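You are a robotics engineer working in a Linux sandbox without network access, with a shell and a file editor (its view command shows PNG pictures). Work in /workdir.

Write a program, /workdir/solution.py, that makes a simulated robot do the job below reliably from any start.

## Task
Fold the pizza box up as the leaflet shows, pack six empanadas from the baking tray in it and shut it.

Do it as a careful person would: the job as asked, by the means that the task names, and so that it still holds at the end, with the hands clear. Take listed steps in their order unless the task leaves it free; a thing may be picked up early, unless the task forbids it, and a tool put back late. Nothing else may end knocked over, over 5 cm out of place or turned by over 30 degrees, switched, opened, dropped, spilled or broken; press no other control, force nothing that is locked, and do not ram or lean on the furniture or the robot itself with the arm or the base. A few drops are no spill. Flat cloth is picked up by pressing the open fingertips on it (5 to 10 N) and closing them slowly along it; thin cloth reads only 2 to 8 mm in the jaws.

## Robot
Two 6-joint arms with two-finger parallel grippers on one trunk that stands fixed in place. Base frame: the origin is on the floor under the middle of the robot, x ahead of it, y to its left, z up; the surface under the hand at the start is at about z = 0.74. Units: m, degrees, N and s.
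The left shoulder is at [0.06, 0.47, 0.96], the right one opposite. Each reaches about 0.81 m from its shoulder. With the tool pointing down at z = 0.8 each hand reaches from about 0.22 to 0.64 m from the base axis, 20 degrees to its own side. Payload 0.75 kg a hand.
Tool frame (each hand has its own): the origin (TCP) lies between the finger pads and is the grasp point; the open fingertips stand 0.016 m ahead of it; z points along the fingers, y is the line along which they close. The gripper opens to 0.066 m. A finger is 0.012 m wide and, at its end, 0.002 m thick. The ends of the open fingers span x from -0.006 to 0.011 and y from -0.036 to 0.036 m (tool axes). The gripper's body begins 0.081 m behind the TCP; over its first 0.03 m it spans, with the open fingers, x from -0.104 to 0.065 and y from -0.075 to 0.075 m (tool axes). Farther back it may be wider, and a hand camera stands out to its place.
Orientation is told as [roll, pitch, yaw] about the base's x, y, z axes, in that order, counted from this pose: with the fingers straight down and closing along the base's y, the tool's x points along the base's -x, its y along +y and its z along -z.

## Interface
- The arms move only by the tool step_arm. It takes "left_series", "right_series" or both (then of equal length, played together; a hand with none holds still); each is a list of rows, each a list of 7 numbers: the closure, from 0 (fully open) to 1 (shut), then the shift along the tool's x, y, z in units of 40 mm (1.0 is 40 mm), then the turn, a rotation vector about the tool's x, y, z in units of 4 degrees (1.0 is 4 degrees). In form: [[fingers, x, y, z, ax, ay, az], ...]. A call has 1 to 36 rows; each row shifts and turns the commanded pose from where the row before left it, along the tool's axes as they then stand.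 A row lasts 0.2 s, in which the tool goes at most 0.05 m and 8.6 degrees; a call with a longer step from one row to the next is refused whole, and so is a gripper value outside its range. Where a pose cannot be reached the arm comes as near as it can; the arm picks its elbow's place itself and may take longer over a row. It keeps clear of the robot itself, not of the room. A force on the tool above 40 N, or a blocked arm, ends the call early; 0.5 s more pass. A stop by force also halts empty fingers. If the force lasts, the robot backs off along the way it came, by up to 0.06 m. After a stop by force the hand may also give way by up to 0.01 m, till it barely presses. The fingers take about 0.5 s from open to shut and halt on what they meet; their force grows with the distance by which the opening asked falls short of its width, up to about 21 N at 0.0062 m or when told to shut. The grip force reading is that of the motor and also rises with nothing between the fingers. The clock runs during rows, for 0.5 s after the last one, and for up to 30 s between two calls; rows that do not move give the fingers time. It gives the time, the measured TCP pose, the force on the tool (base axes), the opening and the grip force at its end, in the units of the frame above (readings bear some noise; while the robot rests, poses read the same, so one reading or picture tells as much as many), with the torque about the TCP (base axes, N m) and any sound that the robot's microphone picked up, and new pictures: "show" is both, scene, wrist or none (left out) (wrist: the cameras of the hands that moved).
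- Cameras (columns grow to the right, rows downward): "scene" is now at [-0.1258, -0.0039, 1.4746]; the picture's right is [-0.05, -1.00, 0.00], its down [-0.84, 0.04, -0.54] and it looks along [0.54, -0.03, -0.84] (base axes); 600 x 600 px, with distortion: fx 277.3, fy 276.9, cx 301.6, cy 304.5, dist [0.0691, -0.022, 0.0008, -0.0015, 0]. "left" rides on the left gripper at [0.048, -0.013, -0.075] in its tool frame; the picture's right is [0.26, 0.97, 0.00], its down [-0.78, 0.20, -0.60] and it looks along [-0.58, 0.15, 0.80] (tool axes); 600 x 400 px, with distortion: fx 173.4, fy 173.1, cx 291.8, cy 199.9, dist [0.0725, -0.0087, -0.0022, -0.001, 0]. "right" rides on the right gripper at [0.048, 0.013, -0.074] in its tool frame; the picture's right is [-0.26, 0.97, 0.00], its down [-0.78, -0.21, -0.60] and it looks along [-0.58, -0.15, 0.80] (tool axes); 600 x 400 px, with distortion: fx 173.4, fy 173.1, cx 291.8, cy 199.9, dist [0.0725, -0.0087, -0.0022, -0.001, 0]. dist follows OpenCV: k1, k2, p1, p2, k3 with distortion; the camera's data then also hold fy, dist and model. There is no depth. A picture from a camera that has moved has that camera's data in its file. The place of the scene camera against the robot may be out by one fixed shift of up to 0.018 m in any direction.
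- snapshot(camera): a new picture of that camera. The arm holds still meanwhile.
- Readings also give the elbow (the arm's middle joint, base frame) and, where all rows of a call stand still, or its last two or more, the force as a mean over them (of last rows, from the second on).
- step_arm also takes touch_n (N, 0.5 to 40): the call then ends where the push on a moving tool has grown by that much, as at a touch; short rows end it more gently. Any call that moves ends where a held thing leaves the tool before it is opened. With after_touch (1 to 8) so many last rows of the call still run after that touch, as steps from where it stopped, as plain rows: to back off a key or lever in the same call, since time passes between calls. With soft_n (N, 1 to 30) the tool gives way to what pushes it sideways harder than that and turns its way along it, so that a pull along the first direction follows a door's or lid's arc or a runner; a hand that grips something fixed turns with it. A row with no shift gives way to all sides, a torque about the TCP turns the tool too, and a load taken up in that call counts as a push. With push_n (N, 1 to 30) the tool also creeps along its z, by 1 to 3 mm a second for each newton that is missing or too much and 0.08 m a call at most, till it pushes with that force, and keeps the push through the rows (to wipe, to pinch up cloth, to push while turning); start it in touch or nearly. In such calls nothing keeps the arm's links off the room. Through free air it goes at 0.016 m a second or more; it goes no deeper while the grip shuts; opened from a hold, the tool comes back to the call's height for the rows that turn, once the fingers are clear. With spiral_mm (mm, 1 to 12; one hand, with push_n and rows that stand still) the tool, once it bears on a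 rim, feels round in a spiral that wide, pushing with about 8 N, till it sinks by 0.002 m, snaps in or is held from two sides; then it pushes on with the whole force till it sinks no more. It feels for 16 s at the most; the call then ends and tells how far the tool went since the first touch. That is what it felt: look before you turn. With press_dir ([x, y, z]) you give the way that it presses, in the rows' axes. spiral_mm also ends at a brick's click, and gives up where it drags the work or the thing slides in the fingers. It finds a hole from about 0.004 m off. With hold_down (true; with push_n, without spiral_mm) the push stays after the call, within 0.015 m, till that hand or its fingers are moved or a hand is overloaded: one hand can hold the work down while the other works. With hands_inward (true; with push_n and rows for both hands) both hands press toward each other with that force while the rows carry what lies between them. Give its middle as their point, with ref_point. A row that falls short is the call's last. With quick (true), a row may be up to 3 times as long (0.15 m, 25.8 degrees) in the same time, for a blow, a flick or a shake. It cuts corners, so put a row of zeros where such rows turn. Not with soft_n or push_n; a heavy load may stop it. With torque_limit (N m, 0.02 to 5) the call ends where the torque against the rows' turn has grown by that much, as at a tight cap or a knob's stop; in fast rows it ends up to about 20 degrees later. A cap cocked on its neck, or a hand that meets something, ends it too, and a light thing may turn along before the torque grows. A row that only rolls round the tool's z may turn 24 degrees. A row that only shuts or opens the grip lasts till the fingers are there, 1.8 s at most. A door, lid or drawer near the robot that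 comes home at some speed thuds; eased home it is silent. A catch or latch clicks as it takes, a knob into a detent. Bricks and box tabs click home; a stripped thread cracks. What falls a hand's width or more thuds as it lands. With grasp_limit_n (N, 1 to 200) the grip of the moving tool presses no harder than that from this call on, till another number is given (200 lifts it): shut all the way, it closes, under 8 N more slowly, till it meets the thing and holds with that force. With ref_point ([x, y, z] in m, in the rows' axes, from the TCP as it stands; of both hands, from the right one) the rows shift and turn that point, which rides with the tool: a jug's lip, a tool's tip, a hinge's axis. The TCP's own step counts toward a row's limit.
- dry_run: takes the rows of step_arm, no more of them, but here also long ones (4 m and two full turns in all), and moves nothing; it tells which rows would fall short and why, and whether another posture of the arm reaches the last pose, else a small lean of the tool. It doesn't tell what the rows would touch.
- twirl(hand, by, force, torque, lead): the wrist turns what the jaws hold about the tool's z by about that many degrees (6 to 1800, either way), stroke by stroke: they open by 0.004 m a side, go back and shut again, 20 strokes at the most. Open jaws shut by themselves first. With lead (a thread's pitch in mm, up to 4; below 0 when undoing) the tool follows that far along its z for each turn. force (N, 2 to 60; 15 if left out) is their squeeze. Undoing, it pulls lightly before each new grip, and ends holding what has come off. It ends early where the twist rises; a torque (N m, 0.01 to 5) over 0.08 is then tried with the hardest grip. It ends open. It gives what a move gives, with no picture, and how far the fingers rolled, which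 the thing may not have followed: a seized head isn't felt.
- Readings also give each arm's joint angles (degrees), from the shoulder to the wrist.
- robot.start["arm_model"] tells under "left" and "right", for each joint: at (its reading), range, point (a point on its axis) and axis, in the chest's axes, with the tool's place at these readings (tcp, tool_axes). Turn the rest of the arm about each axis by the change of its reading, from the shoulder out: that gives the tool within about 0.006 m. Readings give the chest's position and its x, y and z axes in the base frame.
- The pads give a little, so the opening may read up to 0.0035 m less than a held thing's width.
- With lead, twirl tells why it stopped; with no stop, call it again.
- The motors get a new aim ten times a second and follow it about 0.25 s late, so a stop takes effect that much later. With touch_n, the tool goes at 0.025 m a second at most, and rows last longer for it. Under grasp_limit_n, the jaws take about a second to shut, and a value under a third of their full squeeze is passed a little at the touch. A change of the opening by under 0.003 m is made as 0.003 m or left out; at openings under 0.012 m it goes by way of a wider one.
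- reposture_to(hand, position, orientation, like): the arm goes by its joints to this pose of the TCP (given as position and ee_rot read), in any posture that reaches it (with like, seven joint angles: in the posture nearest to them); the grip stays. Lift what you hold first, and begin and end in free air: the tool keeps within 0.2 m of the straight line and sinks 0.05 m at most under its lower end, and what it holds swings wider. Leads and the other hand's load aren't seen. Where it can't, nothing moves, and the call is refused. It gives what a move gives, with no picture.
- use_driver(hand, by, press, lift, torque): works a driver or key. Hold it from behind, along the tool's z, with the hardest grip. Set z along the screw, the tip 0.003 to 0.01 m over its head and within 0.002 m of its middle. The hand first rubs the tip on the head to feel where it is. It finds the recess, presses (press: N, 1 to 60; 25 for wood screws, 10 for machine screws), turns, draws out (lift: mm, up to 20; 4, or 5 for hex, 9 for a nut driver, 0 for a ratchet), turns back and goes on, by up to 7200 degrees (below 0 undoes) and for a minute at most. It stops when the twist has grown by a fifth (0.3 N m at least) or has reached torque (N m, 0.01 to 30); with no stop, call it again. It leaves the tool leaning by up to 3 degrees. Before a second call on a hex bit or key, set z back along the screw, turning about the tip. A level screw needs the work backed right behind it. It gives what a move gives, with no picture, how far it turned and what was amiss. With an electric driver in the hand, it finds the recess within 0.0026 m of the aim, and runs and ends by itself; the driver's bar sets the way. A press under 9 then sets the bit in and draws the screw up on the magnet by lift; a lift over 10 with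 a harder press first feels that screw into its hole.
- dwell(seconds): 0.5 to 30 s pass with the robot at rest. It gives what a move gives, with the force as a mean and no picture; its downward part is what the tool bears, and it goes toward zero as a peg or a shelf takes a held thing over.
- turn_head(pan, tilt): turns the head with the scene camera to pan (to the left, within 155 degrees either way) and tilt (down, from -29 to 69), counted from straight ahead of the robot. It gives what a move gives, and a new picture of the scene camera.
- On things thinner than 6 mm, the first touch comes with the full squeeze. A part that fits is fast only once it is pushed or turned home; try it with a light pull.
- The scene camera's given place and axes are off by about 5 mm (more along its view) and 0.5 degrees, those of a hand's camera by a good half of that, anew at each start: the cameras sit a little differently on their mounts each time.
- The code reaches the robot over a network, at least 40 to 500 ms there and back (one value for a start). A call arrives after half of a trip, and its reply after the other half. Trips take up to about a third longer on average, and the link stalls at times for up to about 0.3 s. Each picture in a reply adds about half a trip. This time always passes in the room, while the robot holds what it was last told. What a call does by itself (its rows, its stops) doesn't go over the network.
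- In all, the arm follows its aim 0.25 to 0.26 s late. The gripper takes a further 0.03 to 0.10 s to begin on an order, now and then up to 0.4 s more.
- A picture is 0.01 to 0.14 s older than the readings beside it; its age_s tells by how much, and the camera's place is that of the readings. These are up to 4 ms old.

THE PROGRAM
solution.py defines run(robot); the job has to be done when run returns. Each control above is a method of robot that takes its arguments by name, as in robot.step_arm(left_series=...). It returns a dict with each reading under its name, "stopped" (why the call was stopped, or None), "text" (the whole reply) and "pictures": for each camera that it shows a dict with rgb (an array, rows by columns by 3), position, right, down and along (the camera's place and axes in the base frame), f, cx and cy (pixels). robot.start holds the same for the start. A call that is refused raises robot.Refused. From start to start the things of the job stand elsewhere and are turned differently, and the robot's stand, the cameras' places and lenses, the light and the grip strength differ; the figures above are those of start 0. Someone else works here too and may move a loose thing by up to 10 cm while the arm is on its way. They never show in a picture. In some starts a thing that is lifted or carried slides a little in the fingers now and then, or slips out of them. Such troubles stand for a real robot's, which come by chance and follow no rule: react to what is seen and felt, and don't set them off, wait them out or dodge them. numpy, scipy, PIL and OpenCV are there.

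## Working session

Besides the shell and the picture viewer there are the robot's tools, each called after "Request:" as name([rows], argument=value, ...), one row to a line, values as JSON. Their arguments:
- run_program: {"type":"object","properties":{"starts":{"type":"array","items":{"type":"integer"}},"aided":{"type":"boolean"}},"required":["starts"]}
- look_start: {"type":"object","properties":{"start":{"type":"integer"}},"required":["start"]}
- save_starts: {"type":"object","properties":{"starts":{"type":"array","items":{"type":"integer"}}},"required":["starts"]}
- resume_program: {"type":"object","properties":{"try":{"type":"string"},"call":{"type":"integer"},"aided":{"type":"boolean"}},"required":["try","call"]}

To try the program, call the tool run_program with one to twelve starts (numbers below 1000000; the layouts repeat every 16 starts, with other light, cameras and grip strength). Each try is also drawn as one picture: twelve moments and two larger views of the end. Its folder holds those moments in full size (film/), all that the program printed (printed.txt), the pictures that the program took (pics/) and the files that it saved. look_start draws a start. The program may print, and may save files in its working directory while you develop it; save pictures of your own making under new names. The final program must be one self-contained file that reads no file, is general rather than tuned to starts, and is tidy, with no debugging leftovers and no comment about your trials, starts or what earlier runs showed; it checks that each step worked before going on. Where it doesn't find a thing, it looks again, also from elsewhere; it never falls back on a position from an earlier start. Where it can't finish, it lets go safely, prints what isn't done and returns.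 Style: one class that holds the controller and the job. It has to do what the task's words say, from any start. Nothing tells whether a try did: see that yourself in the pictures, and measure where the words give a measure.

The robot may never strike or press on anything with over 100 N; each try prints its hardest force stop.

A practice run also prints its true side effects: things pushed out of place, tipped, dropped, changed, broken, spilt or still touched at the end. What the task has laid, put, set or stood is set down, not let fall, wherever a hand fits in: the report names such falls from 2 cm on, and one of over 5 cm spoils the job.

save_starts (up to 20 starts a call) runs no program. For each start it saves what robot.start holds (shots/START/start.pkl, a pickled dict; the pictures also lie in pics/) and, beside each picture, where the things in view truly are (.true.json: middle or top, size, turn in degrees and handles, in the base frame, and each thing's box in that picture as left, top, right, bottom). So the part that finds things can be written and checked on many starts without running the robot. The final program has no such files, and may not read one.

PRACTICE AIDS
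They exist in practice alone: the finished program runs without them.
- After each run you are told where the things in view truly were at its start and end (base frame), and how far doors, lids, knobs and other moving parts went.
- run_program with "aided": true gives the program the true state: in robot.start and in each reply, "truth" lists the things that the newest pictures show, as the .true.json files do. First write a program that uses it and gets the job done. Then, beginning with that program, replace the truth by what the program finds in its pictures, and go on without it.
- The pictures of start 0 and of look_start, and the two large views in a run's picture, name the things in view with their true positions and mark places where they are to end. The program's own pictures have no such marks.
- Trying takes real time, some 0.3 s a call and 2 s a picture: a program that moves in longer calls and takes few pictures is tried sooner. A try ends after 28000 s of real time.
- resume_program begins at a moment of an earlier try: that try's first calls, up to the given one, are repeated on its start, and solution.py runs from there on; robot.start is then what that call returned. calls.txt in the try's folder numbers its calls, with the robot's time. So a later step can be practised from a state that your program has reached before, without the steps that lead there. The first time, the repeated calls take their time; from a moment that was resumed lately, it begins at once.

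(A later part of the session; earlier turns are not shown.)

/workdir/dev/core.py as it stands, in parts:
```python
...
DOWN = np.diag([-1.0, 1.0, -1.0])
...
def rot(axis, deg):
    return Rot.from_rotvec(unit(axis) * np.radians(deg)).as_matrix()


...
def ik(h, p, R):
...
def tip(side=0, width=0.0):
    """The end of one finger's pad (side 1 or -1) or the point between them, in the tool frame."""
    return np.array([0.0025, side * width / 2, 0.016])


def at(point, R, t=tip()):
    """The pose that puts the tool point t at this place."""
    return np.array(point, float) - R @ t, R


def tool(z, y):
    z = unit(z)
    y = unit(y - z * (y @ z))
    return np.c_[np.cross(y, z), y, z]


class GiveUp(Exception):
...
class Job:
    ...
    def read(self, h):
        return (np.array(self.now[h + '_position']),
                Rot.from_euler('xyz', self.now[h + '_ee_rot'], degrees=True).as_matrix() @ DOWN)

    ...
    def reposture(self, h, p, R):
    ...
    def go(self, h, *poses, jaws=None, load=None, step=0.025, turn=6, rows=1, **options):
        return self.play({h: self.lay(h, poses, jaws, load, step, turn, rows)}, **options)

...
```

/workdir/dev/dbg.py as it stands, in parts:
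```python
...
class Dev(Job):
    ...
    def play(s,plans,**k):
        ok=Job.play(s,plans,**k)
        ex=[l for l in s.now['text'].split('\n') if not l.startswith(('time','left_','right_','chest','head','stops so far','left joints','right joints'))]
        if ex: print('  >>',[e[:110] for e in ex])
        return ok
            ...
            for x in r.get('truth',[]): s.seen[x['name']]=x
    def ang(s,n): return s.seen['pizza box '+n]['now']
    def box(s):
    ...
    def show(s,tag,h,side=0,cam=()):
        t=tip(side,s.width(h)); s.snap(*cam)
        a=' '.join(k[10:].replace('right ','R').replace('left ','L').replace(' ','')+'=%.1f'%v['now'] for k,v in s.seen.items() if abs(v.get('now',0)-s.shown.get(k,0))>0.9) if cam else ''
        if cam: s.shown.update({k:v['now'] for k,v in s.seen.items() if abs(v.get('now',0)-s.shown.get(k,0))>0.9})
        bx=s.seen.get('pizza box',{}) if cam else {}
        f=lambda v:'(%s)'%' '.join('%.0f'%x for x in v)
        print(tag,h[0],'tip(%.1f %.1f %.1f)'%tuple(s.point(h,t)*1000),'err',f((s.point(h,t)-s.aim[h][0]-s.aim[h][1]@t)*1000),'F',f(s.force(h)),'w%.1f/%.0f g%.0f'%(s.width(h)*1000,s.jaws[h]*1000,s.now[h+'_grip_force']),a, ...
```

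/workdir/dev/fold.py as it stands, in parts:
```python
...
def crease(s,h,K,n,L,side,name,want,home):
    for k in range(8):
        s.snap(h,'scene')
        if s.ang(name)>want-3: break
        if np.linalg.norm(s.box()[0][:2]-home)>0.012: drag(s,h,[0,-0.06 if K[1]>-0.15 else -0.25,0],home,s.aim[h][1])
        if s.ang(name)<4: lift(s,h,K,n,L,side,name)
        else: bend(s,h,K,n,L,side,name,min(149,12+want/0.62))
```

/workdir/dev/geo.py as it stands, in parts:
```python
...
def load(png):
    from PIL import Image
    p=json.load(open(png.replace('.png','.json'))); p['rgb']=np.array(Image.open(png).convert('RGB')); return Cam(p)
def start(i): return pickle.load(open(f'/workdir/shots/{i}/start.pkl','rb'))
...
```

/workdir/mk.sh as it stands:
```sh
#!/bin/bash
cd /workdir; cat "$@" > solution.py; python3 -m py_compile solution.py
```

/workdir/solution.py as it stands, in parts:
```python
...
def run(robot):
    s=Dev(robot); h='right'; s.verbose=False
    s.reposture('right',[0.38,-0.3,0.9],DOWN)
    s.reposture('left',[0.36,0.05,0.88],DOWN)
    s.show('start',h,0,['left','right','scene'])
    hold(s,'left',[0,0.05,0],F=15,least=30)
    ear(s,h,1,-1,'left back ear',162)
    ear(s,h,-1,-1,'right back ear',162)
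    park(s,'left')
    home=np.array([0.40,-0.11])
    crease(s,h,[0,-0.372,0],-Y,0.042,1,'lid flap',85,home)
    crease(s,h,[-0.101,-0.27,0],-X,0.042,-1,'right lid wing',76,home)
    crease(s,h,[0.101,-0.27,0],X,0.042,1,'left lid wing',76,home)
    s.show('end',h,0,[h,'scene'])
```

```bash
cd /workdir; tail -1 runs/055_start0/calls.txt; sed -i "s/def ang(s,n): return s.seen\['pizza box '+n\]\['now'\]/def ang(s,n): return s.seen.get('pizza box '+n,{'now':0})['now']/" dev/dbg.py
cat > dev/t.py <<'E'
def run(robot):
    s=Dev(robot); h='right'; s.verbose=False
    s.reposture('right',[0.38,-0.4,0.88],DOWN)
    s.reposture('left',[0.33,0.25,0.92],DOWN)
    s.show('start',h,0,['left','right','scene'])
    home=np.array([0.39,-0.11])
    crease(s,h,[0,-0.372,0],-Y,0.042,1,'lid flap',85,home)
    crease(s,h,[-0.101,-0.27,0],-X,0.042,-1,'right lid wing',76,home)
    crease(s,h,[0.101,-0.27,0],X,0.042,1,'left lid wing',76,home)
    s.show('end',h,0,[h,'scene'])
E
./mk.sh dev/core.py dev/dbg.py dev/fold.py dev/two.py dev/t.py
```

```text
699 941.2 s snapshot
```

Request:
resume_program(try="055_start0", call=699, aided=true)

```text
start 0: the program ran to its end; ended at 1618 s after 462 calls; force stops 3, the hardest at 42 N; side effects: pizza box right dust is still touched; picture: runs/056_start0/film.png
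truly, at the start (base frame, m): pizza box middle [0.43, -0.1, 0.741], turned -180.0 degrees; empanada middle [0.49, 0.329, 0.757], turned -161.0 degrees; pizza box inside top [0.43, -0.102, 0.743], turned -180.0 degrees; empanada middle [0.427, 0.233, 0.757], turned 10.0 degrees; empanada middle [0.407, 0.307, 0.757], turned 21.0 degrees; empanada middle [0.51, 0.255, 0.757], turned 18.0 degrees; empanada middle [0.593, 0.277, 0.757], turned -168.0 degrees; empanada middle [0.574, 0.351, 0.757], turned 8.0 degrees; pizza box right side middle [0.299, -0.1, 0.741], turned to 0.0 degrees (shut 90.0, open 0.0); baking tray middle [0.5, 0.292, 0.746], turned -75.0 degrees; pizza box right front ear middle [0.299, 0.037, 0.741], turned to -0.0 degrees (shut 90.0, open 0.0); pizza box front wall middle [0.43, 0.036, 0.741], turned to -0.0 degrees (shut 90.0, open 0.0); pizza box wall top middle [0.43, 0.064, 0.741], turned to 0.0 degrees (shut 90.0, open 0.0); pizza box inner wall middle [0.43, 0.091, 0.741], turned to 0.0 degrees (shut 90.0, open 0.0); pizza box right back ear middle [0.299, -0.236, 0.741], turned to 0.0 degrees (shut 90.0, open 0.0); pizza box back wall middle [0.43, -0.237, 0.741], turned to -0.0 degrees (shut 90.0, open 0.0)
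truly, at the end (base frame, m): pizza box middle [0.296, 0.042, 0.742], turned 179.0 degrees; empanada middle [0.49, 0.329, 0.757], turned -161.0 degrees; pizza box inside top [0.296, 0.04, 0.743], turned 179.0 degrees; empanada middle [0.427, 0.233, 0.757], turned 10.0 degrees; empanada middle [0.407, 0.307, 0.757], turned 21.0 degrees; empanada middle [0.51, 0.255, 0.757], turned 18.0 degrees; empanada middle [0.593, 0.277, 0.757], turned -168.0 degrees; empanada middle [0.574, 0.351, 0.757], turned 8.0 degrees; pizza box wall top middle [0.298, 0.151, 0.79], turned to 91.5 degrees (shut 90.0, open 0.0); pizza box front wall middle [0.299, 0.154, 0.766], turned to 89.4 degrees (shut 90.0, open 0.0); pizza box inner wall middle [0.298, 0.147, 0.766], turned to 87.6 degrees (shut 90.0, open 0.0); baking tray middle [0.5, 0.292, 0.746], turned -75.0 degrees; pizza box left side middle [0.402, 0.039, 0.766], turned to 90.3 degrees (shut 90.0, open 0.0); pizza box left lid wing middle [0.403, -0.231, 0.757], turned to 50.4 degrees (shut 90.0, open 0.0); box leaflet middle [0.753, -0.164, 0.873], turned -97.0 degrees; pizza box left back ear middle [0.372, -0.069, 0.766], turned to 87.9 degrees (shut 90.0, open 0.0)
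truly, parts that move: pizza box right side turns from 90 (shut) to 0 (open) degrees: 0 at the start, 0 to 91.6 on the way, 91.6 at the end; pizza box right front ear turns from 90 (shut) to 0 (open) degrees: -0 at the start, -0 to -0 on the way, -0 at the end; pizza box front wall turns from 90 (shut) to 0 (open) degrees: -0 at the start, -0 to 90.5 on the way, 89.4 at the end; pizza box wall top turns from 90 (shut) to 0 (open) degrees: 0 at the start, 0 to 92 on the way, 91.5 at the end; pizza box inner wall turns from 90 (shut) to 0 (open) degrees: 0 at the start, 0 to 89.7 on the way, 87.6 at the end; pizza box right back ear turns from 90 (shut) to 0 (open) degrees: 0 at the start, -12.8 to 171.4 on the way, 93.4 at the end; pizza box back wall turns from 90 (shut) to 0 (open) degrees: -0 at the start, -0.3 to 0.6 on the way, -0.1 at the end; pizza box left front ear turns from 90 (shut) to 0 (open) degrees: 89.6 at the start, 89.6 to 90.9 on the way, 89.6 at the end
.]
  >> ['stopped in row 4 (right hand): the held thing left the tool; the commanded pose is now the measured one']
right lid wing d20 6:17[5] -1/12/22 15:30[5] -5/4/21 25:45[5] -4/4/23 35:59[5] -4/3/20 45:73[5] -9/0/12 -> 27.7 [ 396. -107.]
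right lid wing d25 6:38[28] -1/5/15 15:53[28] -2/5/12 25:70[28] -3/1/15 35:88[28] -2/0/18 45:105[28] -3/0/16 45:117[28] -4/1/17 45:129[28] -5/0/18 45:135[28] -4/0/20 -> 67.5 [406. -99.]
drag [406. -99.] -> [ 398. -107.] -175.0
right lid wing d39 6:96[67] -1/1/16 15:105[67] -2/2/13 25:115[67] -1/1/13 35:125[67] -1/0/11 45:135[67] -3/0/11 -> 74.1 [407. -99.]
drag [407. -99.] -> [ 398. -109.] -172.0
left lid wing lev-2.6 9:57.5/20/26 13:56.9/19/28 18:56.2/17/28 24:46.1/0/27 -> 9.5 [ 395. -109.]
  >> ['stopped in row 4 (right hand): the force on the tool passed its limit at 40 N (the readings are from after the']
left lid wing d21 6:21[10] -1/12/20 15:34[10] -5/4/23 25:49[10] -4/3/20 35:64[10] -4/2/17 45:78[10] -4/2/-1 -> 30.8 [ 392. -109.]
  >> ["right hand out of reach, approached as far as the arm can: row 1 (row 1: the arm can't take that pose from thi"]
left lid wing d29 6:42[31] -1/3/18 15:58[31] -2/1/16 25:78[31] -3/1/16 35:98[31] -2/0/6 45:122[31] 9/2/8 45:134[31] -2/2/2 45:135[31] -2/1/9 -> 53.8 [ 383. -109.]
  >> ["right hand out of reach, approached as far as the arm can: row 5 (row 5: the arm would meet the robot's body; "]
left lid wing d52 6:74[54] -3/0/-4 15:105[54] -2/0/-4 25:115[54] -2/0/-4 35:125[54] -0/0/-4 45:135[54] -1/0/-3 -> 43.6 [ 383. -109.]
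  >> ["right hand out of reach, approached as far as the arm can: row 3 (row 3: the arm would meet the robot's body; "]
left lid wing d39 6:57[44] -3/0/-4 15:81[44] -2/0/-4 25:115[44] -2/0/-4 35:125[44] -1/0/-4 45:135[44] -3/0/-1 -> 40.6 [376. -99.]
drag [376. -99.] -> [376. -99.] -178.0
left lid wing d47 6:56[41] -10/0/-4 15:83[41] -2/0/-3 25:115[41] -2/0/-4 35:125[41] -0/0/-3 45:135[41] -2/0/-4 -> 19.0 [371. -96.]
drag [371. -96.] -> [371. -96.] 178.0
left lid wing d16 6:28[19] -6/0/4 15:40[19] -4/0/-5 25:54[19] -5/0/-4 35:67[19] -5/0/-4 45:80[19] -5/0/-3 -> 17.8 [381. -83.]
drag [381. -83.] -> [381. -83.] 176.0
left lid wing d20 6:27[18] -5/1/-1 15:41[18] -6/1/-5 25:55[18] -4/4/-2 35:70[18] -4/0/-3 45:84[18] -2/0/-3 -> 50.4 [296.  42.]
end r tip(601.7 -482.3 855.4) err (126 -123 -116) F (-13 -3 -0) w66.0/66 g0 Rlidwing=73.6 lidflap=84.3 Llidwing=50.4 Rbackear=93.5 Lbackear=87.9 walltop=91.5 frontwall=89.4 innerwall=87.6 Lside=90.3 Rside=91.6 (296 42) 179.0
```

```bash
cd /workdir; head -22 runs/056_start0/printed.txt | cut -c1-220; grep -n "" runs/056_start0/calls.txt | awk '{print $1,$2,$4}' | tail -1; grep -c . runs/056_start0/calls.txt; ls runs/056_start0; grep -o "right hand out of reach.\{0,600\}" -r runs/056_start0/*.txt | head -3
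```

```text
start r tip(369.7 -400.1 853.7) err (0 0 0) F (-0 -0 -5) w0.0/0 g16 Rbackear=95.0 Lbackear=89.4 (382 -108) -178.0 
lid flap lev-2.7 2:61.4/21/23 5:57.8/14/18 9:52.5/10/18 13:41.9/0/23 -> 0.2 [ 381. -106.]
  >> ['stopped in row 3 (right hand): the force on the tool passed its limit at 40 N (the readings are from after the']
lid flap lev-2.6 5:51.0/10/17 9:45.9/10/17 13:40.6/10/27 18:28.5/0/1 -> 1.2 [ 380. -100.]
drag [ 380. -100.] -> [ 386. -108.] -178.0
lid flap lev-2.4 2:63.1/21/22 5:60.2/16/16 9:54.9/10/19 13:43.9/0/23 -> 2.9 [ 386. -104.]
lid flap lev-3.7 5:52.4/21/22 9:47.8/10/17 13:42.3/8/21 18:38.0/8/38 -> 5.1 [386. -97.]
drag [386. -97.] -> [ 387. -106.] -179.0
lid flap d20 6:17[5] -0/14/20 15:30[5] -1/11/28 25:45[5] -7/3/24 35:59[5] -6/0/23 45:73[5] -9/0/19 -> 27.1 [386. -91.]
drag [386. -91.] -> [ 390. -107.] -179.0
lid flap d25 6:37[27] -2/4/14 15:52[27] -2/0/23 25:69[27] -3/0/20 35:86[27] -3/0/22 45:103[27] -4/0/14 45:115[27] -5/0/16 45:127[27] -5/0/18 45:139[27] -4/0/19 45:149[27] -5/4/21 -> 84.7 [ 389. -109.]
  >> ['stopped in row 2 (right hand): the force on the tool passed its limit at 42 N (the readings are from after the']
right lid wing lev-2.3 5:50.2/20/21 9:49.9/20/27 13:47.1/13/25 18:38.0/0/21 -> 0.2 [ 391. -110.]
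right lid wing lev-2.0 5:55.1/21/34 9:54.9/20/26 13:54.3/19/29 18:44.3/0/22 -> 5.0 [ 390. -113.]
  >> ['stopped in row 4 (right hand): the held thing left the tool; the commanded pose is now the measured one']
right lid wing d20 6:17[5] -1/12/22 15:30[5] -5/4/21 25:45[5] -4/4/23 35:59[5] -4/3/20 45:73[5] -9/0/12 -> 27.7 [ 396. -107.]
right lid wing d25 6:38[28] -1/5/15 15:53[28] -2/5/12 25:70[28] -3/1/15 35:88[28] -2/0/18 45:105[28] -3/0/16 45:117[28] -4/1/17 45:129[28] -5/0/18 45:135[28] -4/0/20 -> 67.5 [406. -99.]
drag [406. -99.] -> [ 398. -107.] -175.0
right lid wing d39 6:96[67] -1/1/16 15:105[67] -2/2/13 25:115[67] -1/1/13 35:125[67] -1/0/11 45:135[67] -3/0/11 -> 74.1 [407. -99.]
drag [407. -99.] -> [ 398. -109.] -172.0
left lid wing lev-2.6 9:57.5/20/26 13:56.9/19/28 18:56.2/17/28 24:46.1/0/27 -> 9.5 [ 395. -109.]
  >> ['stopped in row 4 (right hand): the force on the tool passed its limit at 40 N (the readings are from after the']
1161:1161 1617.5 snapshot
1161
calls.txt
film
film.png
pics
printed.txt
solution.py
runs/056_start0/printed.txt:right hand out of reach, approached as far as the arm can: row 1 (row 1: the arm can't take that pose from thi"]
runs/056_start0/printed.txt:right hand out of reach, approached as far as the arm can: row 5 (row 5: the arm would meet the robot's body; "]
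runs/056_start0/printed.txt:right hand out of reach, approached as far as the arm can: row 3 (row 3: the arm would meet the robot's body; "]
```

View /workdir/runs/056_start0/film.png

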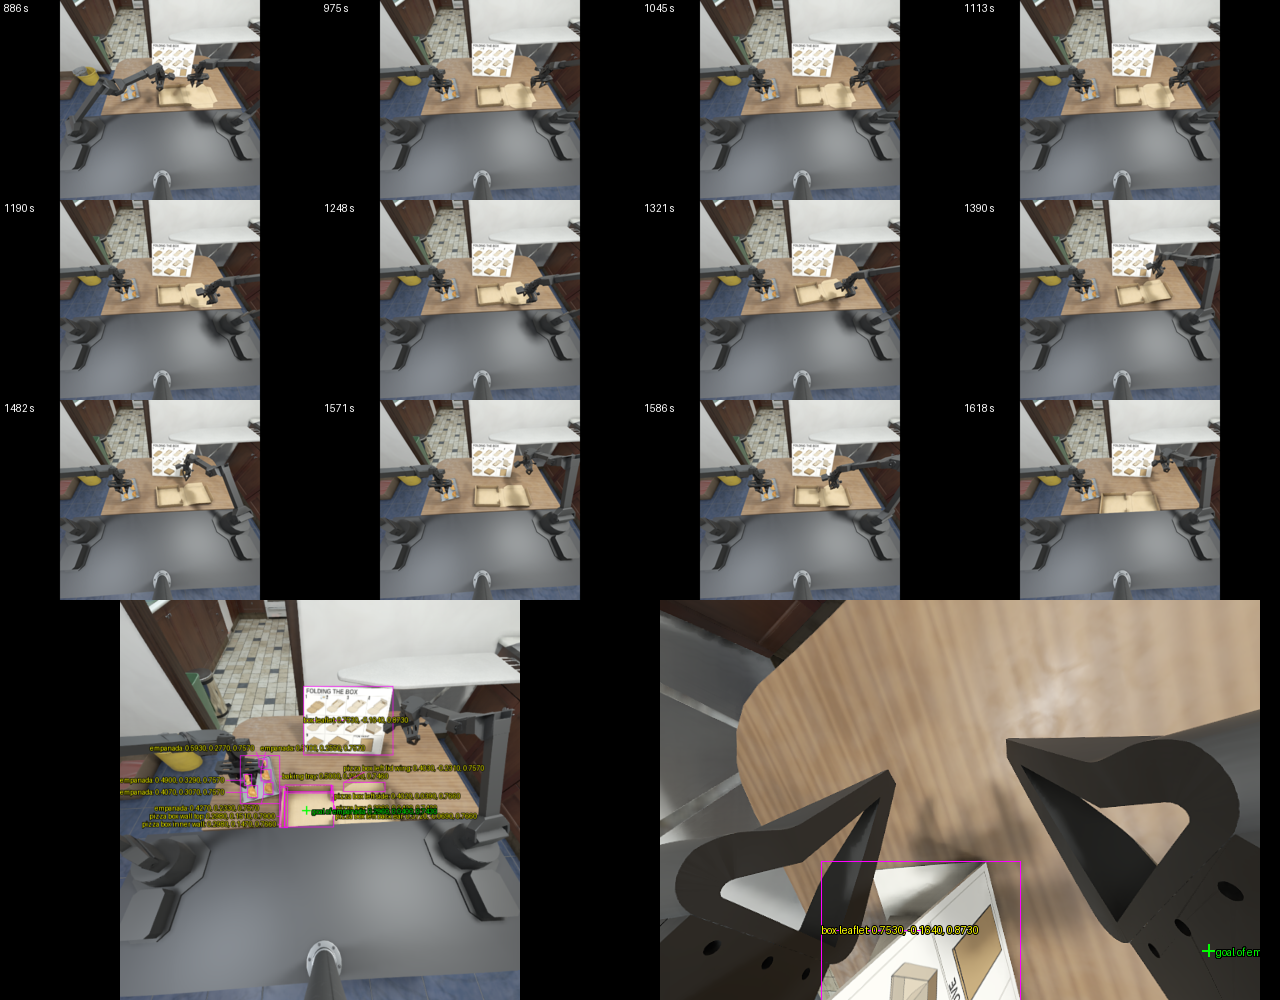

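```bash
cd /workdir; awk '$1>699{ if($4=="snapshot"){n++} else { if(n>=2) printf "%d(%d) ", $1-1, n; n=0} }' runs/056_start0/calls.txt; echo; python3 - <<'E'
import pickle,numpy as np
exec(open('dev/core.py').read())
s=pickle.load(open('shots/0/start.pkl','rb'))
for j in s['arm_model']['right']['joints'] if 'joints' in s['arm_model']['right'] else s['arm_model']['right']: print(j)
np.set_printoptions(precision=0,suppress=True)
for y in (-0.38,-0.33,-0.28,-0.18):
  for x in (0.47,0.50):
    n=X; ax=np.cross(n,Z)
    print(y,x,[np.degrees(ik('right',*at([x,y,0.743],rot(ax,a)@tool(-Z,-n),tip(1,0.04))))[3:] for a in (0,25,35,45)])
E
```

```text
706(5) 726(4) 749(4) 757(2) 778(4) 801(4) 809(2) 826(4) 834(2) 858(6) 879(4) 902(4) 921(4) 943(4) 951(2) 971(6) 979(2) 1003(4) 1021(4) 1042(4) 1061(4) 1080(4) 1088(2) 1107(4) 1115(2) 1134(4) 1142(2) 
at
range
point
axis
slides
tcp
tool_axes
-0.38 0.47 [array([  0.,  46., -78.]), array([-39.,  10., -38.]), array([-130.,   13.,   55.]), array([-152.,   29.,   78.])]
-0.38 0.5 [array([  0.,  50., -79.]), array([-27.,  13., -51.]), array([-118.,   10.,   41.]), array([-150.,   25.,   75.])]
-0.33 0.47 [array([  0.,  48., -72.]), array([-41.,  15., -29.]), array([-107.,   15.,   39.]), array([-136.,   28.,   70.])]
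-0.33 0.5 [array([  0.,  52., -73.]), array([-32.,  17., -40.]), array([-95.,  13.,  25.]), array([-134.,   25.,   65.])]
-0.28 0.47 [array([  0.,  50., -66.]), array([-39.,  19., -25.]), array([-88.,  18.,  26.]), array([-120.,   28.,   60.])]
-0.28 0.5 [array([  0.,  55., -67.]), array([-32.,  21., -34.]), array([-79.,  17.,  14.]), array([-117.,   25.,   54.])]
-0.18 0.47 [array([  0.,  59., -56.]), array([-33.,  30., -22.]), array([-63.,  27.,   8.]), array([-91.,  31.,  38.])]
-0.18 0.5 [array([  0.,  64., -58.]), array([-30.,  32., -28.]), array([-57.,  27.,   0.]), array([-88.,  30.,  32.])]
```

```bash
cd /workdir; python3 - <<'E'
import pickle,numpy as np
s=pickle.load(open('shots/0/start.pkl','rb'))
for h in ('left','right'): print(h,s['arm_model'][h]['range'],s['arm_model'][h]['slides'])
E
sed -n 1,40p dev/kin.py | head -30
```

```text
left [[-175.0, 175.0], [-104.0, 70.0], [0.0, 0.0], [2.0, 178.0], [-175.0, 175.0], [-105.0, 126.0], [-175.0, 175.0]] [False, False, False, False, False, False, False]
right [[-175.0, 175.0], [-104.0, 70.0], [0.0, 0.0], [2.0, 178.0], [-175.0, 175.0], [-105.0, 126.0], [-175.0, 175.0]] [False, False, False, False, False, False, False]
import numpy as np
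from scipy.spatial.transform import Rotation as Rot
R0=np.diag([-1.,1,-1])
def Rx(a): c,s=np.cos(a),np.sin(a); return np.array([[1,0,0],[0,c,-s],[0,s,c]])
def Ry(a): c,s=np.cos(a),np.sin(a); return np.array([[c,0,s],[0,1,0],[-s,0,c]])
def Rz(a): c,s=np.cos(a),np.sin(a); return np.array([[c,-s,0],[s,c,0],[0,0,1]])
def toR(e): return Rot.from_euler('xyz',e,degrees=True).as_matrix()@R0
def toE(R): return Rot.from_matrix(R@R0).as_euler('xyz',degrees=True)
SG={'left':-1,'right':1}
UP=np.array([0.06,0,0.3]); FORE=0.3; HAND=0.1996
TOOL=np.array([[0,0,1],[0,1,0],[-1,0,0.]])
def q6(h,ang):
    a=np.radians(ang); s=SG[h]
    return np.array([s*a[0],a[1],a[3]-np.pi/2,s*a[4],a[5],s*a[6]])
def ang7(h,q):
    s=SG[h]; return np.degrees([s*q[0],q[1],0,q[2]+np.pi/2,s*q[3],q[4],s*q[5]])
def frames(h,q):
    S=np.array([0.06,-0.47*SG[h],0.96])
    A=Rz(q[0]);B=A@Ry(q[1]);E=S+B@UP;C=B@Ry(q[2]);W=E+C[:,0]*FORE;D=C@Rx(q[3]);F=D@Ry(q[4]);G=F@Rx(q[5])
    P=W+F[:,0]*HAND
    pts=np.array([S,S,E,W,W,W]);ax=np.array([A[:,2],A[:,1],B[:,1],C[:,0],D[:,1],F[:,0]])
    return P,G@TOOL,pts,ax
def fk(h,q): return frames(h,q)[:2]
def ik(h,p,R,flip=False):
    S=np.array([0.06,-0.47*SG[h],0.96]); W=p-R[:,2]*HAND; d=W-S
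    q0=np.arctan2(d[1],d[0]); r=np.hypot(d[0],d[1]); L=np.hypot(r,d[2]); a=np.linalg.norm(UP)
    if L>a+FORE-1e-4: return None
    al=np.arccos((a*a+L*L-FORE**2)/(2*a*L)); el=np.arctan2(d[2],r)+al
    q1=np.arctan2(UP[2],UP[0])-el
    er,ez=a*np.cos(el),a*np.sin(el)
```

```bash
cd /workdir; python3 - <<'E'
s=open('dev/dbg.py').read()
s=s.replace("if ex: print('  >>',[e[:110] for e in ex])","if ex: print('  >>',[e[:400 if 'reach' in e else 70] for e in ex])\n        if 'out of reach' in s.now['text']: raise GiveUp('reach')")
open('dev/dbg.py','w').write(s)
E
cat > dev/t.py <<'E'
def run(robot):
    s=Dev(robot); h='right'; s.verbose=False
    s.reposture('right',[0.38,-0.36,0.88],DOWN)
    s.show('start',h,0,['left','right','scene'])
    s.go(h,(np.array([0.42,-0.36,0.86]),tool(-Z,-X)))
    home=np.array([0.39,-0.09])
    crease(s,h,[0.101,-0.235,0],X,0.042,1,'left lid wing',76,home)
    s.show('end',h,0,[h,'scene'])
E
./mk.sh dev/core.py dev/dbg.py dev/fold.py dev/two.py dev/t.py
```

```text
(no output)
```

Request:
resume_program(try="056_start0", call=1003, aided=true)

```text
start 0: the program ran to its end; ended at 1444 s after 55 calls; force stops 3, the hardest at 42 N; side effects: none; picture: runs/057_start0/film.png
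truly, at the start (base frame, m): pizza box middle [0.43, -0.1, 0.741], turned -180.0 degrees; empanada middle [0.49, 0.329, 0.757], turned -161.0 degrees; pizza box inside top [0.43, -0.102, 0.743], turned -180.0 degrees; empanada middle [0.427, 0.233, 0.757], turned 10.0 degrees; empanada middle [0.407, 0.307, 0.757], turned 21.0 degrees; empanada middle [0.51, 0.255, 0.757], turned 18.0 degrees; empanada middle [0.593, 0.277, 0.757], turned -168.0 degrees; empanada middle [0.574, 0.351, 0.757], turned 8.0 degrees; pizza box right side middle [0.299, -0.1, 0.741], turned to 0.0 degrees (shut 90.0, open 0.0); baking tray middle [0.5, 0.292, 0.746], turned -75.0 degrees; pizza box right front ear middle [0.299, 0.037, 0.741], turned to -0.0 degrees (shut 90.0, open 0.0); pizza box front wall middle [0.43, 0.036, 0.741], turned to -0.0 degrees (shut 90.0, open 0.0); pizza box wall top middle [0.43, 0.064, 0.741], turned to 0.0 degrees (shut 90.0, open 0.0); pizza box inner wall middle [0.43, 0.091, 0.741], turned to 0.0 degrees (shut 90.0, open 0.0); pizza box right back ear middle [0.299, -0.236, 0.741], turned to 0.0 degrees (shut 90.0, open 0.0); pizza box back wall middle [0.43, -0.237, 0.741], turned to -0.0 degrees (shut 90.0, open 0.0)
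truly, at the end (base frame, m): pizza box middle [0.387, -0.098, 0.742], turned -173.0 degrees; empanada middle [0.49, 0.329, 0.757], turned -161.0 degrees; pizza box inside top [0.388, -0.1, 0.743], turned -173.0 degrees; empanada middle [0.427, 0.233, 0.757], turned 10.0 degrees; empanada middle [0.407, 0.307, 0.757], turned 21.0 degrees; empanada middle [0.51, 0.255, 0.757], turned 18.0 degrees; empanada middle [0.593, 0.277, 0.757], turned -168.0 degrees; empanada middle [0.574, 0.351, 0.757], turned 8.0 degrees; pizza box left lid wing middle [0.524, -0.355, 0.761], turned to 77.5 degrees (shut 90.0, open 0.0); pizza box left back ear middle [0.478, -0.197, 0.766], turned to 87.9 degrees (shut 90.0, open 0.0); pizza box lid middle [0.418, -0.363, 0.741], turned to 0.2 degrees (shut 90.0, open 0.0); pizza box back wall middle [0.403, -0.233, 0.742], turned to -0.2 degrees (shut 90.0, open 0.0); pizza box lid flap middle [0.431, -0.471, 0.762], turned to 84.4 degrees (shut 90.0, open 0.0); pizza box right lid wing middle [0.312, -0.379, 0.76], turned to 73.8 degrees (shut 90.0, open 0.0); pizza box right back ear middle [0.321, -0.213, 0.766], turned to 93.5 degrees (shut 90.0, open 0.0); pizza box left side middle [0.493, -0.086, 0.766], turned to 90.4 degrees (shut 90.0, open 0.0)
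truly, parts that move: pizza box right side turns from 90 (shut) to 0 (open) degrees: 0 at the start, 0 to 90.1 on the way, 90.1 at the end; pizza box right front ear turns from 90 (shut) to 0 (open) degrees: -0 at the start, -0 to 89.6 on the way, 89.6 at the end; pizza box front wall turns from 90 (shut) to 0 (open) degrees: -0 at the start, -0 to 89.4 on the way, 89.4 at the end; pizza box wall top turns from 90 (shut) to 0 (open) degrees: 0 at the start, 0 to 91.9 on the way, 91.8 at the end; pizza box inner wall turns from 90 (shut) to 0 (open) degrees: 0 at the start, 0 to 0 on the way, 0 at the end; pizza box right back ear turns from 90 (shut) to 0 (open) degrees: 0 at the start, 0 to 95 on the way, 93.5 at the end; pizza box back wall turns from 90 (shut) to 0 (open) degrees: -0 at the start, -0.3 to 0.2 on the way, -0.2 at the end; pizza box left back ear turns from 90 (shut) to 0 (open) degrees: 89.4 at the start, 87.9 to 89.4 on the way, 87.9 at the end
start r tip(376.0 -362.3 856.4) err (-0 0 -0) F (8 3 -2) w66.0/66 g0 Rlidwing=73.9 lidflap=84.5 Rbackear=93.6 Llidwing=9.5 Lbackear=88.0 (395 -109) -172.0 
drag [ 395. -109.] -> [389. -97.] -173.0
  >> ['stopped in row 4 (right hand): the force on the tool passed its limit ']
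left lid wing d18 6:20[10] -2/10/17 15:33[10] -2/8/20 25:47[10] -3/6/21 35:61[10] -3/3/15 45:74[10] -6/0/-2 -> 33.5 [384. -97.]
left lid wing d24 6:44[34] -2/4/13 15:59[34] -2/0/13 25:77[34] -2/0/14 35:95[34] -2/0/11 45:113[34] -4/0/33 45:125[34] -5/0/29 45:135[34] -2/4/19 -> 77.5 [387. -98.]
end r tip(518.2 -317.1 821.8) err (0 1 1) F (-10 -4 1) w66.0/66 g0 Llidwing=77.5 Lside=90.4 (387 -98) -173.0
```

```bash
cd /workdir && ls && ls dev && cat mk.sh last.sh && cat dev/core.py
```

```text
__pycache__
dev
last.sh
mk.sh
pics
runs
shots
solution.py
start0
truthlist.py
base0.py
base1.py
bundle.py
core.py
dbg.py
exp1.py
fitk.py
fitsag.py
fitsag2.py
fitsag3.py
fold.py
geo.py
kin.py
mont.py
mos2.py
mosaic.py
pnp.pkl
pnp.py
t.py
t_old1.py
t_roll.py
two.py
#!/bin/bash
cd /workdir; cat "$@" > solution.py; python3 -m py_compile solution.py
#!/bin/bash
cat $(ls -d /workdir/runs/* | tail -1)/printed.txt
import re
import cv2
import numpy as np
from scipy.spatial.transform import Rotation as Rot

X, Y, Z = np.eye(3)
DOWN = np.diag([-1.0, 1.0, -1.0])
SIDE = {'left': -1, 'right': 1}
UPPER = np.array([0.06, 0.0, 0.3])
FORE, HAND = 0.3, 0.1996
FLANGE = np.array([[0, 0, 1], [0, 1, 0], [-1, 0, 0.0]])
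GIVE = np.radians([0.5, 0.27, 0.22, 0.5, 0.42, 2.0])
PLAY = np.radians([0.24, 0.2, 0.34, 0.16, 0.15, 0.2])
WIDE = 0.066
TABLE = 0.74
CARD = 0.003


def unit(v):
    v = np.array(v, float)
    return v / np.linalg.norm(v)


def rot(axis, deg):
    return Rot.from_rotvec(unit(axis) * np.radians(deg)).as_matrix()


def spin(k, a):
    c, s = np.cos(a), np.sin(a)
    M = np.eye(3)
    i, j = (k + 1) % 3, (k + 2) % 3
    M[i, i] = M[j, j] = c
    M[j, i], M[i, j] = s, -s
    return M


def shoulder(h):
    return np.array([0.06, -0.47 * SIDE[h], 0.96])


def frames(h, q):
    S = shoulder(h)
    A = spin(2, q[0])
    B = A @ spin(1, q[1])
    C = B @ spin(1, q[2])
    D = C @ spin(0, q[3])
    F = D @ spin(1, q[4])
    E = S + B @ UPPER
    W = E + C[:, 0] * FORE
    axes = np.array([A[:, 2], A[:, 1], B[:, 1], C[:, 0], D[:, 1], F[:, 0]])
    return W + F[:, 0] * HAND, F @ spin(0, q[5]) @ FLANGE, np.array([S, S, E, W, W, W]), axes


def fk(h, q):
    return frames(h, q)[:2]


def ik(h, p, R):
    d = p - R[:, 2] * HAND - shoulder(h)
    r, far, a = np.hypot(d[0], d[1]), np.linalg.norm(d), np.linalg.norm(UPPER)
    if far > a + FORE - 1e-4:
        return None
    rise = np.arctan2(d[2], r) + np.arccos((a * a + far * far - FORE ** 2) / (2 * a * far))
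    q0, q1 = np.arctan2(d[1], d[0]), np.arctan2(UPPER[2], UPPER[0]) - rise
    q2 = -np.arctan2(d[2] - a * np.sin(rise), r - a * np.cos(rise)) - q1
    M = (spin(2, q0) @ spin(1, q1 + q2)).T @ R @ FLANGE.T
    return np.array([q0, q1, q2, np.arctan2(M[1, 0], -M[2, 0]), np.arccos(np.clip(M[0, 0], -1, 1)),
                     np.arctan2(M[0, 1], M[0, 2])])


def yielding(h, q, load=None):
    """How far the joints give way under the arm's weight and a load (force, tool point)."""
    P, R, pts, axes = frames(h, q)
    lever = lambda at, force: (np.cross(at - pts, force) * axes).sum(1)
    w, p = lever(pts[3], -Z), lever(P, -Z)
    give = np.radians([0, 2.1 * w[1] + 0.5 * p[1], 0.5 * w[2] + 0.6 * p[2], 2 * p[3], 0.1 + 1.5 * p[4], 0])
    return give if load is None else give + GIVE * lever(P + R @ load[1], load[0])


def between(a, b, step, turn, n=1):
    rv = Rot.from_matrix(a[1].T @ b[1]).as_rotvec()
    n = int(np.ceil(max(n, np.linalg.norm(b[0] - a[0]) / step, np.degrees(np.linalg.norm(rv)) / turn) - 1e-6))
    return [(a[0] + (b[0] - a[0]) * t, a[1] @ Rot.from_rotvec(rv * t).as_matrix()) for t in np.arange(1, n + 1) / n]


def tip(side=0, width=0.0):
    """The end of one finger's pad (side 1 or -1) or the point between them, in the tool frame."""
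    return np.array([0.0025, side * width / 2, 0.016])


def at(point, R, t=tip()):
    """The pose that puts the tool point t at this place."""
    return np.array(point, float) - R @ t, R


def tool(z, y):
    z = unit(z)
    y = unit(y - z * (y @ z))
    return np.c_[np.cross(y, z), y, z]


class GiveUp(Exception):
    pass


class Job:
    def __init__(self, robot):
        self.robot, self.now = robot, robot.start
        self.off = {h: np.zeros(6) for h in SIDE}
        self.jaws = {h: self.now[h + '_opening'] for h in SIDE}
        self.cmd = {h: self.read(h) for h in SIDE}
        self.aim, self.way, self.bias, self.load = {}, {}, {}, {}
        for h in SIDE:
            self.resync(h)

    # ---- arms
    def read(self, h):
        return (np.array(self.now[h + '_position']),
                Rot.from_euler('xyz', self.now[h + '_ee_rot'], degrees=True).as_matrix() @ DOWN)

    def joints(self, h):
        a, s = np.radians(self.now[h + '_joint angles']), SIDE[h]
        q = ik(h, *self.read(h))
        if q is None:
            q = np.array([s * a[0], a[1], a[3] - np.pi / 2, s * a[4], a[5], s * a[6]])
        return q + self.off[h]

    def pose(self, h):
        return fk(h, self.joints(h))

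    def point(self, h, t):
        p, R = self.pose(h)
        return p + R @ t

    def width(self, h):
        return self.now[h + '_opening']

    def force(self, h):
        return np.array(self.now[h + '_wrist_force'])

    def resync(self, h):
        q = self.joints(h)
        give, asked = yielding(h, q), ik(h, *self.cmd[h])
        self.aim[h], self.bias[h], self.load[h] = fk(h, q), np.zeros(6), (np.zeros(3), tip())
        self.way[h] = np.zeros(6) if asked is None else np.clip(
            (asked + self.off[h] + give - q) / (PLAY + 0.4 * abs(give)), -1, 1)

    def reposture(self, h, p, R):
        q, s = ik(h, np.array(p, float), R) - self.off[h], SIDE[h]
        p, R = fk(h, q)
        like = np.degrees([s * q[0], q[1], 0, q[2] + np.pi / 2, s * q[3], q[4], s * q[5]])
        self.now = self.robot.reposture_to(hand=h, position=p.tolist(), like=like.tolist(),
                                           orientation=Rot.from_matrix(R @ DOWN).as_euler('xyz', degrees=True).tolist())
        self.cmd[h] = p, R
        self.resync(h)

    def lay(self, h, poses, jaws=None, load=None, step=0.025, turn=6, rows=1):
        """Commanded poses and openings that bring the soft arm through the poses, bearing the load at the last."""
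        path, last = [], self.aim[h]
        jaws = np.broadcast_to(self.jaws[h] if jaws is None else jaws, len(poses))
        ramp, width = np.ndim(jaws.base) > 0, self.jaws[h]
        for pose, w in zip(poses, jaws):
            part = between(last, pose, step, turn, rows)
            path += zip(part, np.linspace(width if ramp else w, w, len(part) + 1)[1:])
            last, width = pose, w
        load, old = load or (np.zeros(3), self.load[h][1]), self.load[h]
        plan, q0, cmd = [], ik(h, *self.aim[h]), self.cmd[h]
        for i, (pose, w) in enumerate(path):
            q, f = ik(h, *pose), (i + 1) / len(path)
            if q is None:
                raise GiveUp('a place is out of reach')
            self.way[h], q0 = np.clip(self.way[h] + (q - q0) / np.radians(0.25), -1, 1), q
            give = yielding(h, q, (old[0] + (load[0] - old[0]) * f, old[1] + (load[1] - old[1]) * f))
            nxt = fk(h, q - self.off[h] - give + (PLAY + 0.4 * abs(give)) * self.way[h] + self.bias[h])
            plan += [(c, w) for c in between(cmd, nxt, 0.048, 8.4)]
            cmd = nxt
        self.aim[h], self.load[h] = last, load
        return plan

    def play(self, plans, **options):
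        n = max(map(len, plans.values()))
        for i in range(0, n, 36):
            series, past = {}, {}
            for h, plan in plans.items():
                (p, R), rows = self.cmd[h], []
                past[h] = [(self.cmd[h], self.jaws[h])] + (plan + [plan[-1]] * n)[i:min(n, i + 36)]
                for (p2, R2), w in past[h][1:]:
                    turn = np.degrees(Rot.from_matrix(R.T @ R2).as_rotvec())
                    rows.append(np.r_[np.clip(1 - w / WIDE, 0, 1), R.T @ (p2 - p) / 0.04, turn / 4].tolist())
                    p, R = p2, R2
                series[h + '_series'], (self.cmd[h], self.jaws[h]) = rows, past[h][-1]
            self.now = self.robot.step_arm(**series, **options)
            why = self.now['stopped']
            if why:
                row = re.search(r'row (\d+)', why)
                for h in plans:
                    k = min(int(row[1]), len(past[h]) - 1) if row else 1
                    (a, _), (b, R) = past[h][k - 1][0], past[h][k][0]
                    along = (self.read(h)[0] - a) @ (b - a) / max((b - a) @ (b - a), 1e-12)
                    self.cmd[h] = self.read(h) if 'measured one' in why or not row else (a + (b - a) * along, R)
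                    self.jaws[h] = past[h][k][1]
                    self.resync(h)
                return False
        return True

    def go(self, h, *poses, jaws=None, load=None, step=0.025, turn=6, rows=1, **options):
        return self.play({h: self.lay(h, poses, jaws, load, step, turn, rows)}, **options)

    def grip(self, h, width, **options):
        return self.play({h: [(self.cmd[h], width)]}, **options)

    def settle(self, h, within=0.001, tries=3):
        """Takes out what the joints' friction has left between the pose aimed at and the one read."""
        for _ in range(tries):
            if np.linalg.norm(self.aim[h][0] - self.pose(h)[0]) < within:
                return
            error = ik(h, *self.aim[h]) - self.joints(h)
            large = abs(error) > np.radians([0.08, 0.08, 0.1, 0.2, 0.2, 0.4])
            self.bias[h] += np.where(large, 0.8 * error, 0)
            self.way[h] = np.where(large, np.sign(error), self.way[h])
            self.go(h, self.aim[h], load=self.load[h])
```

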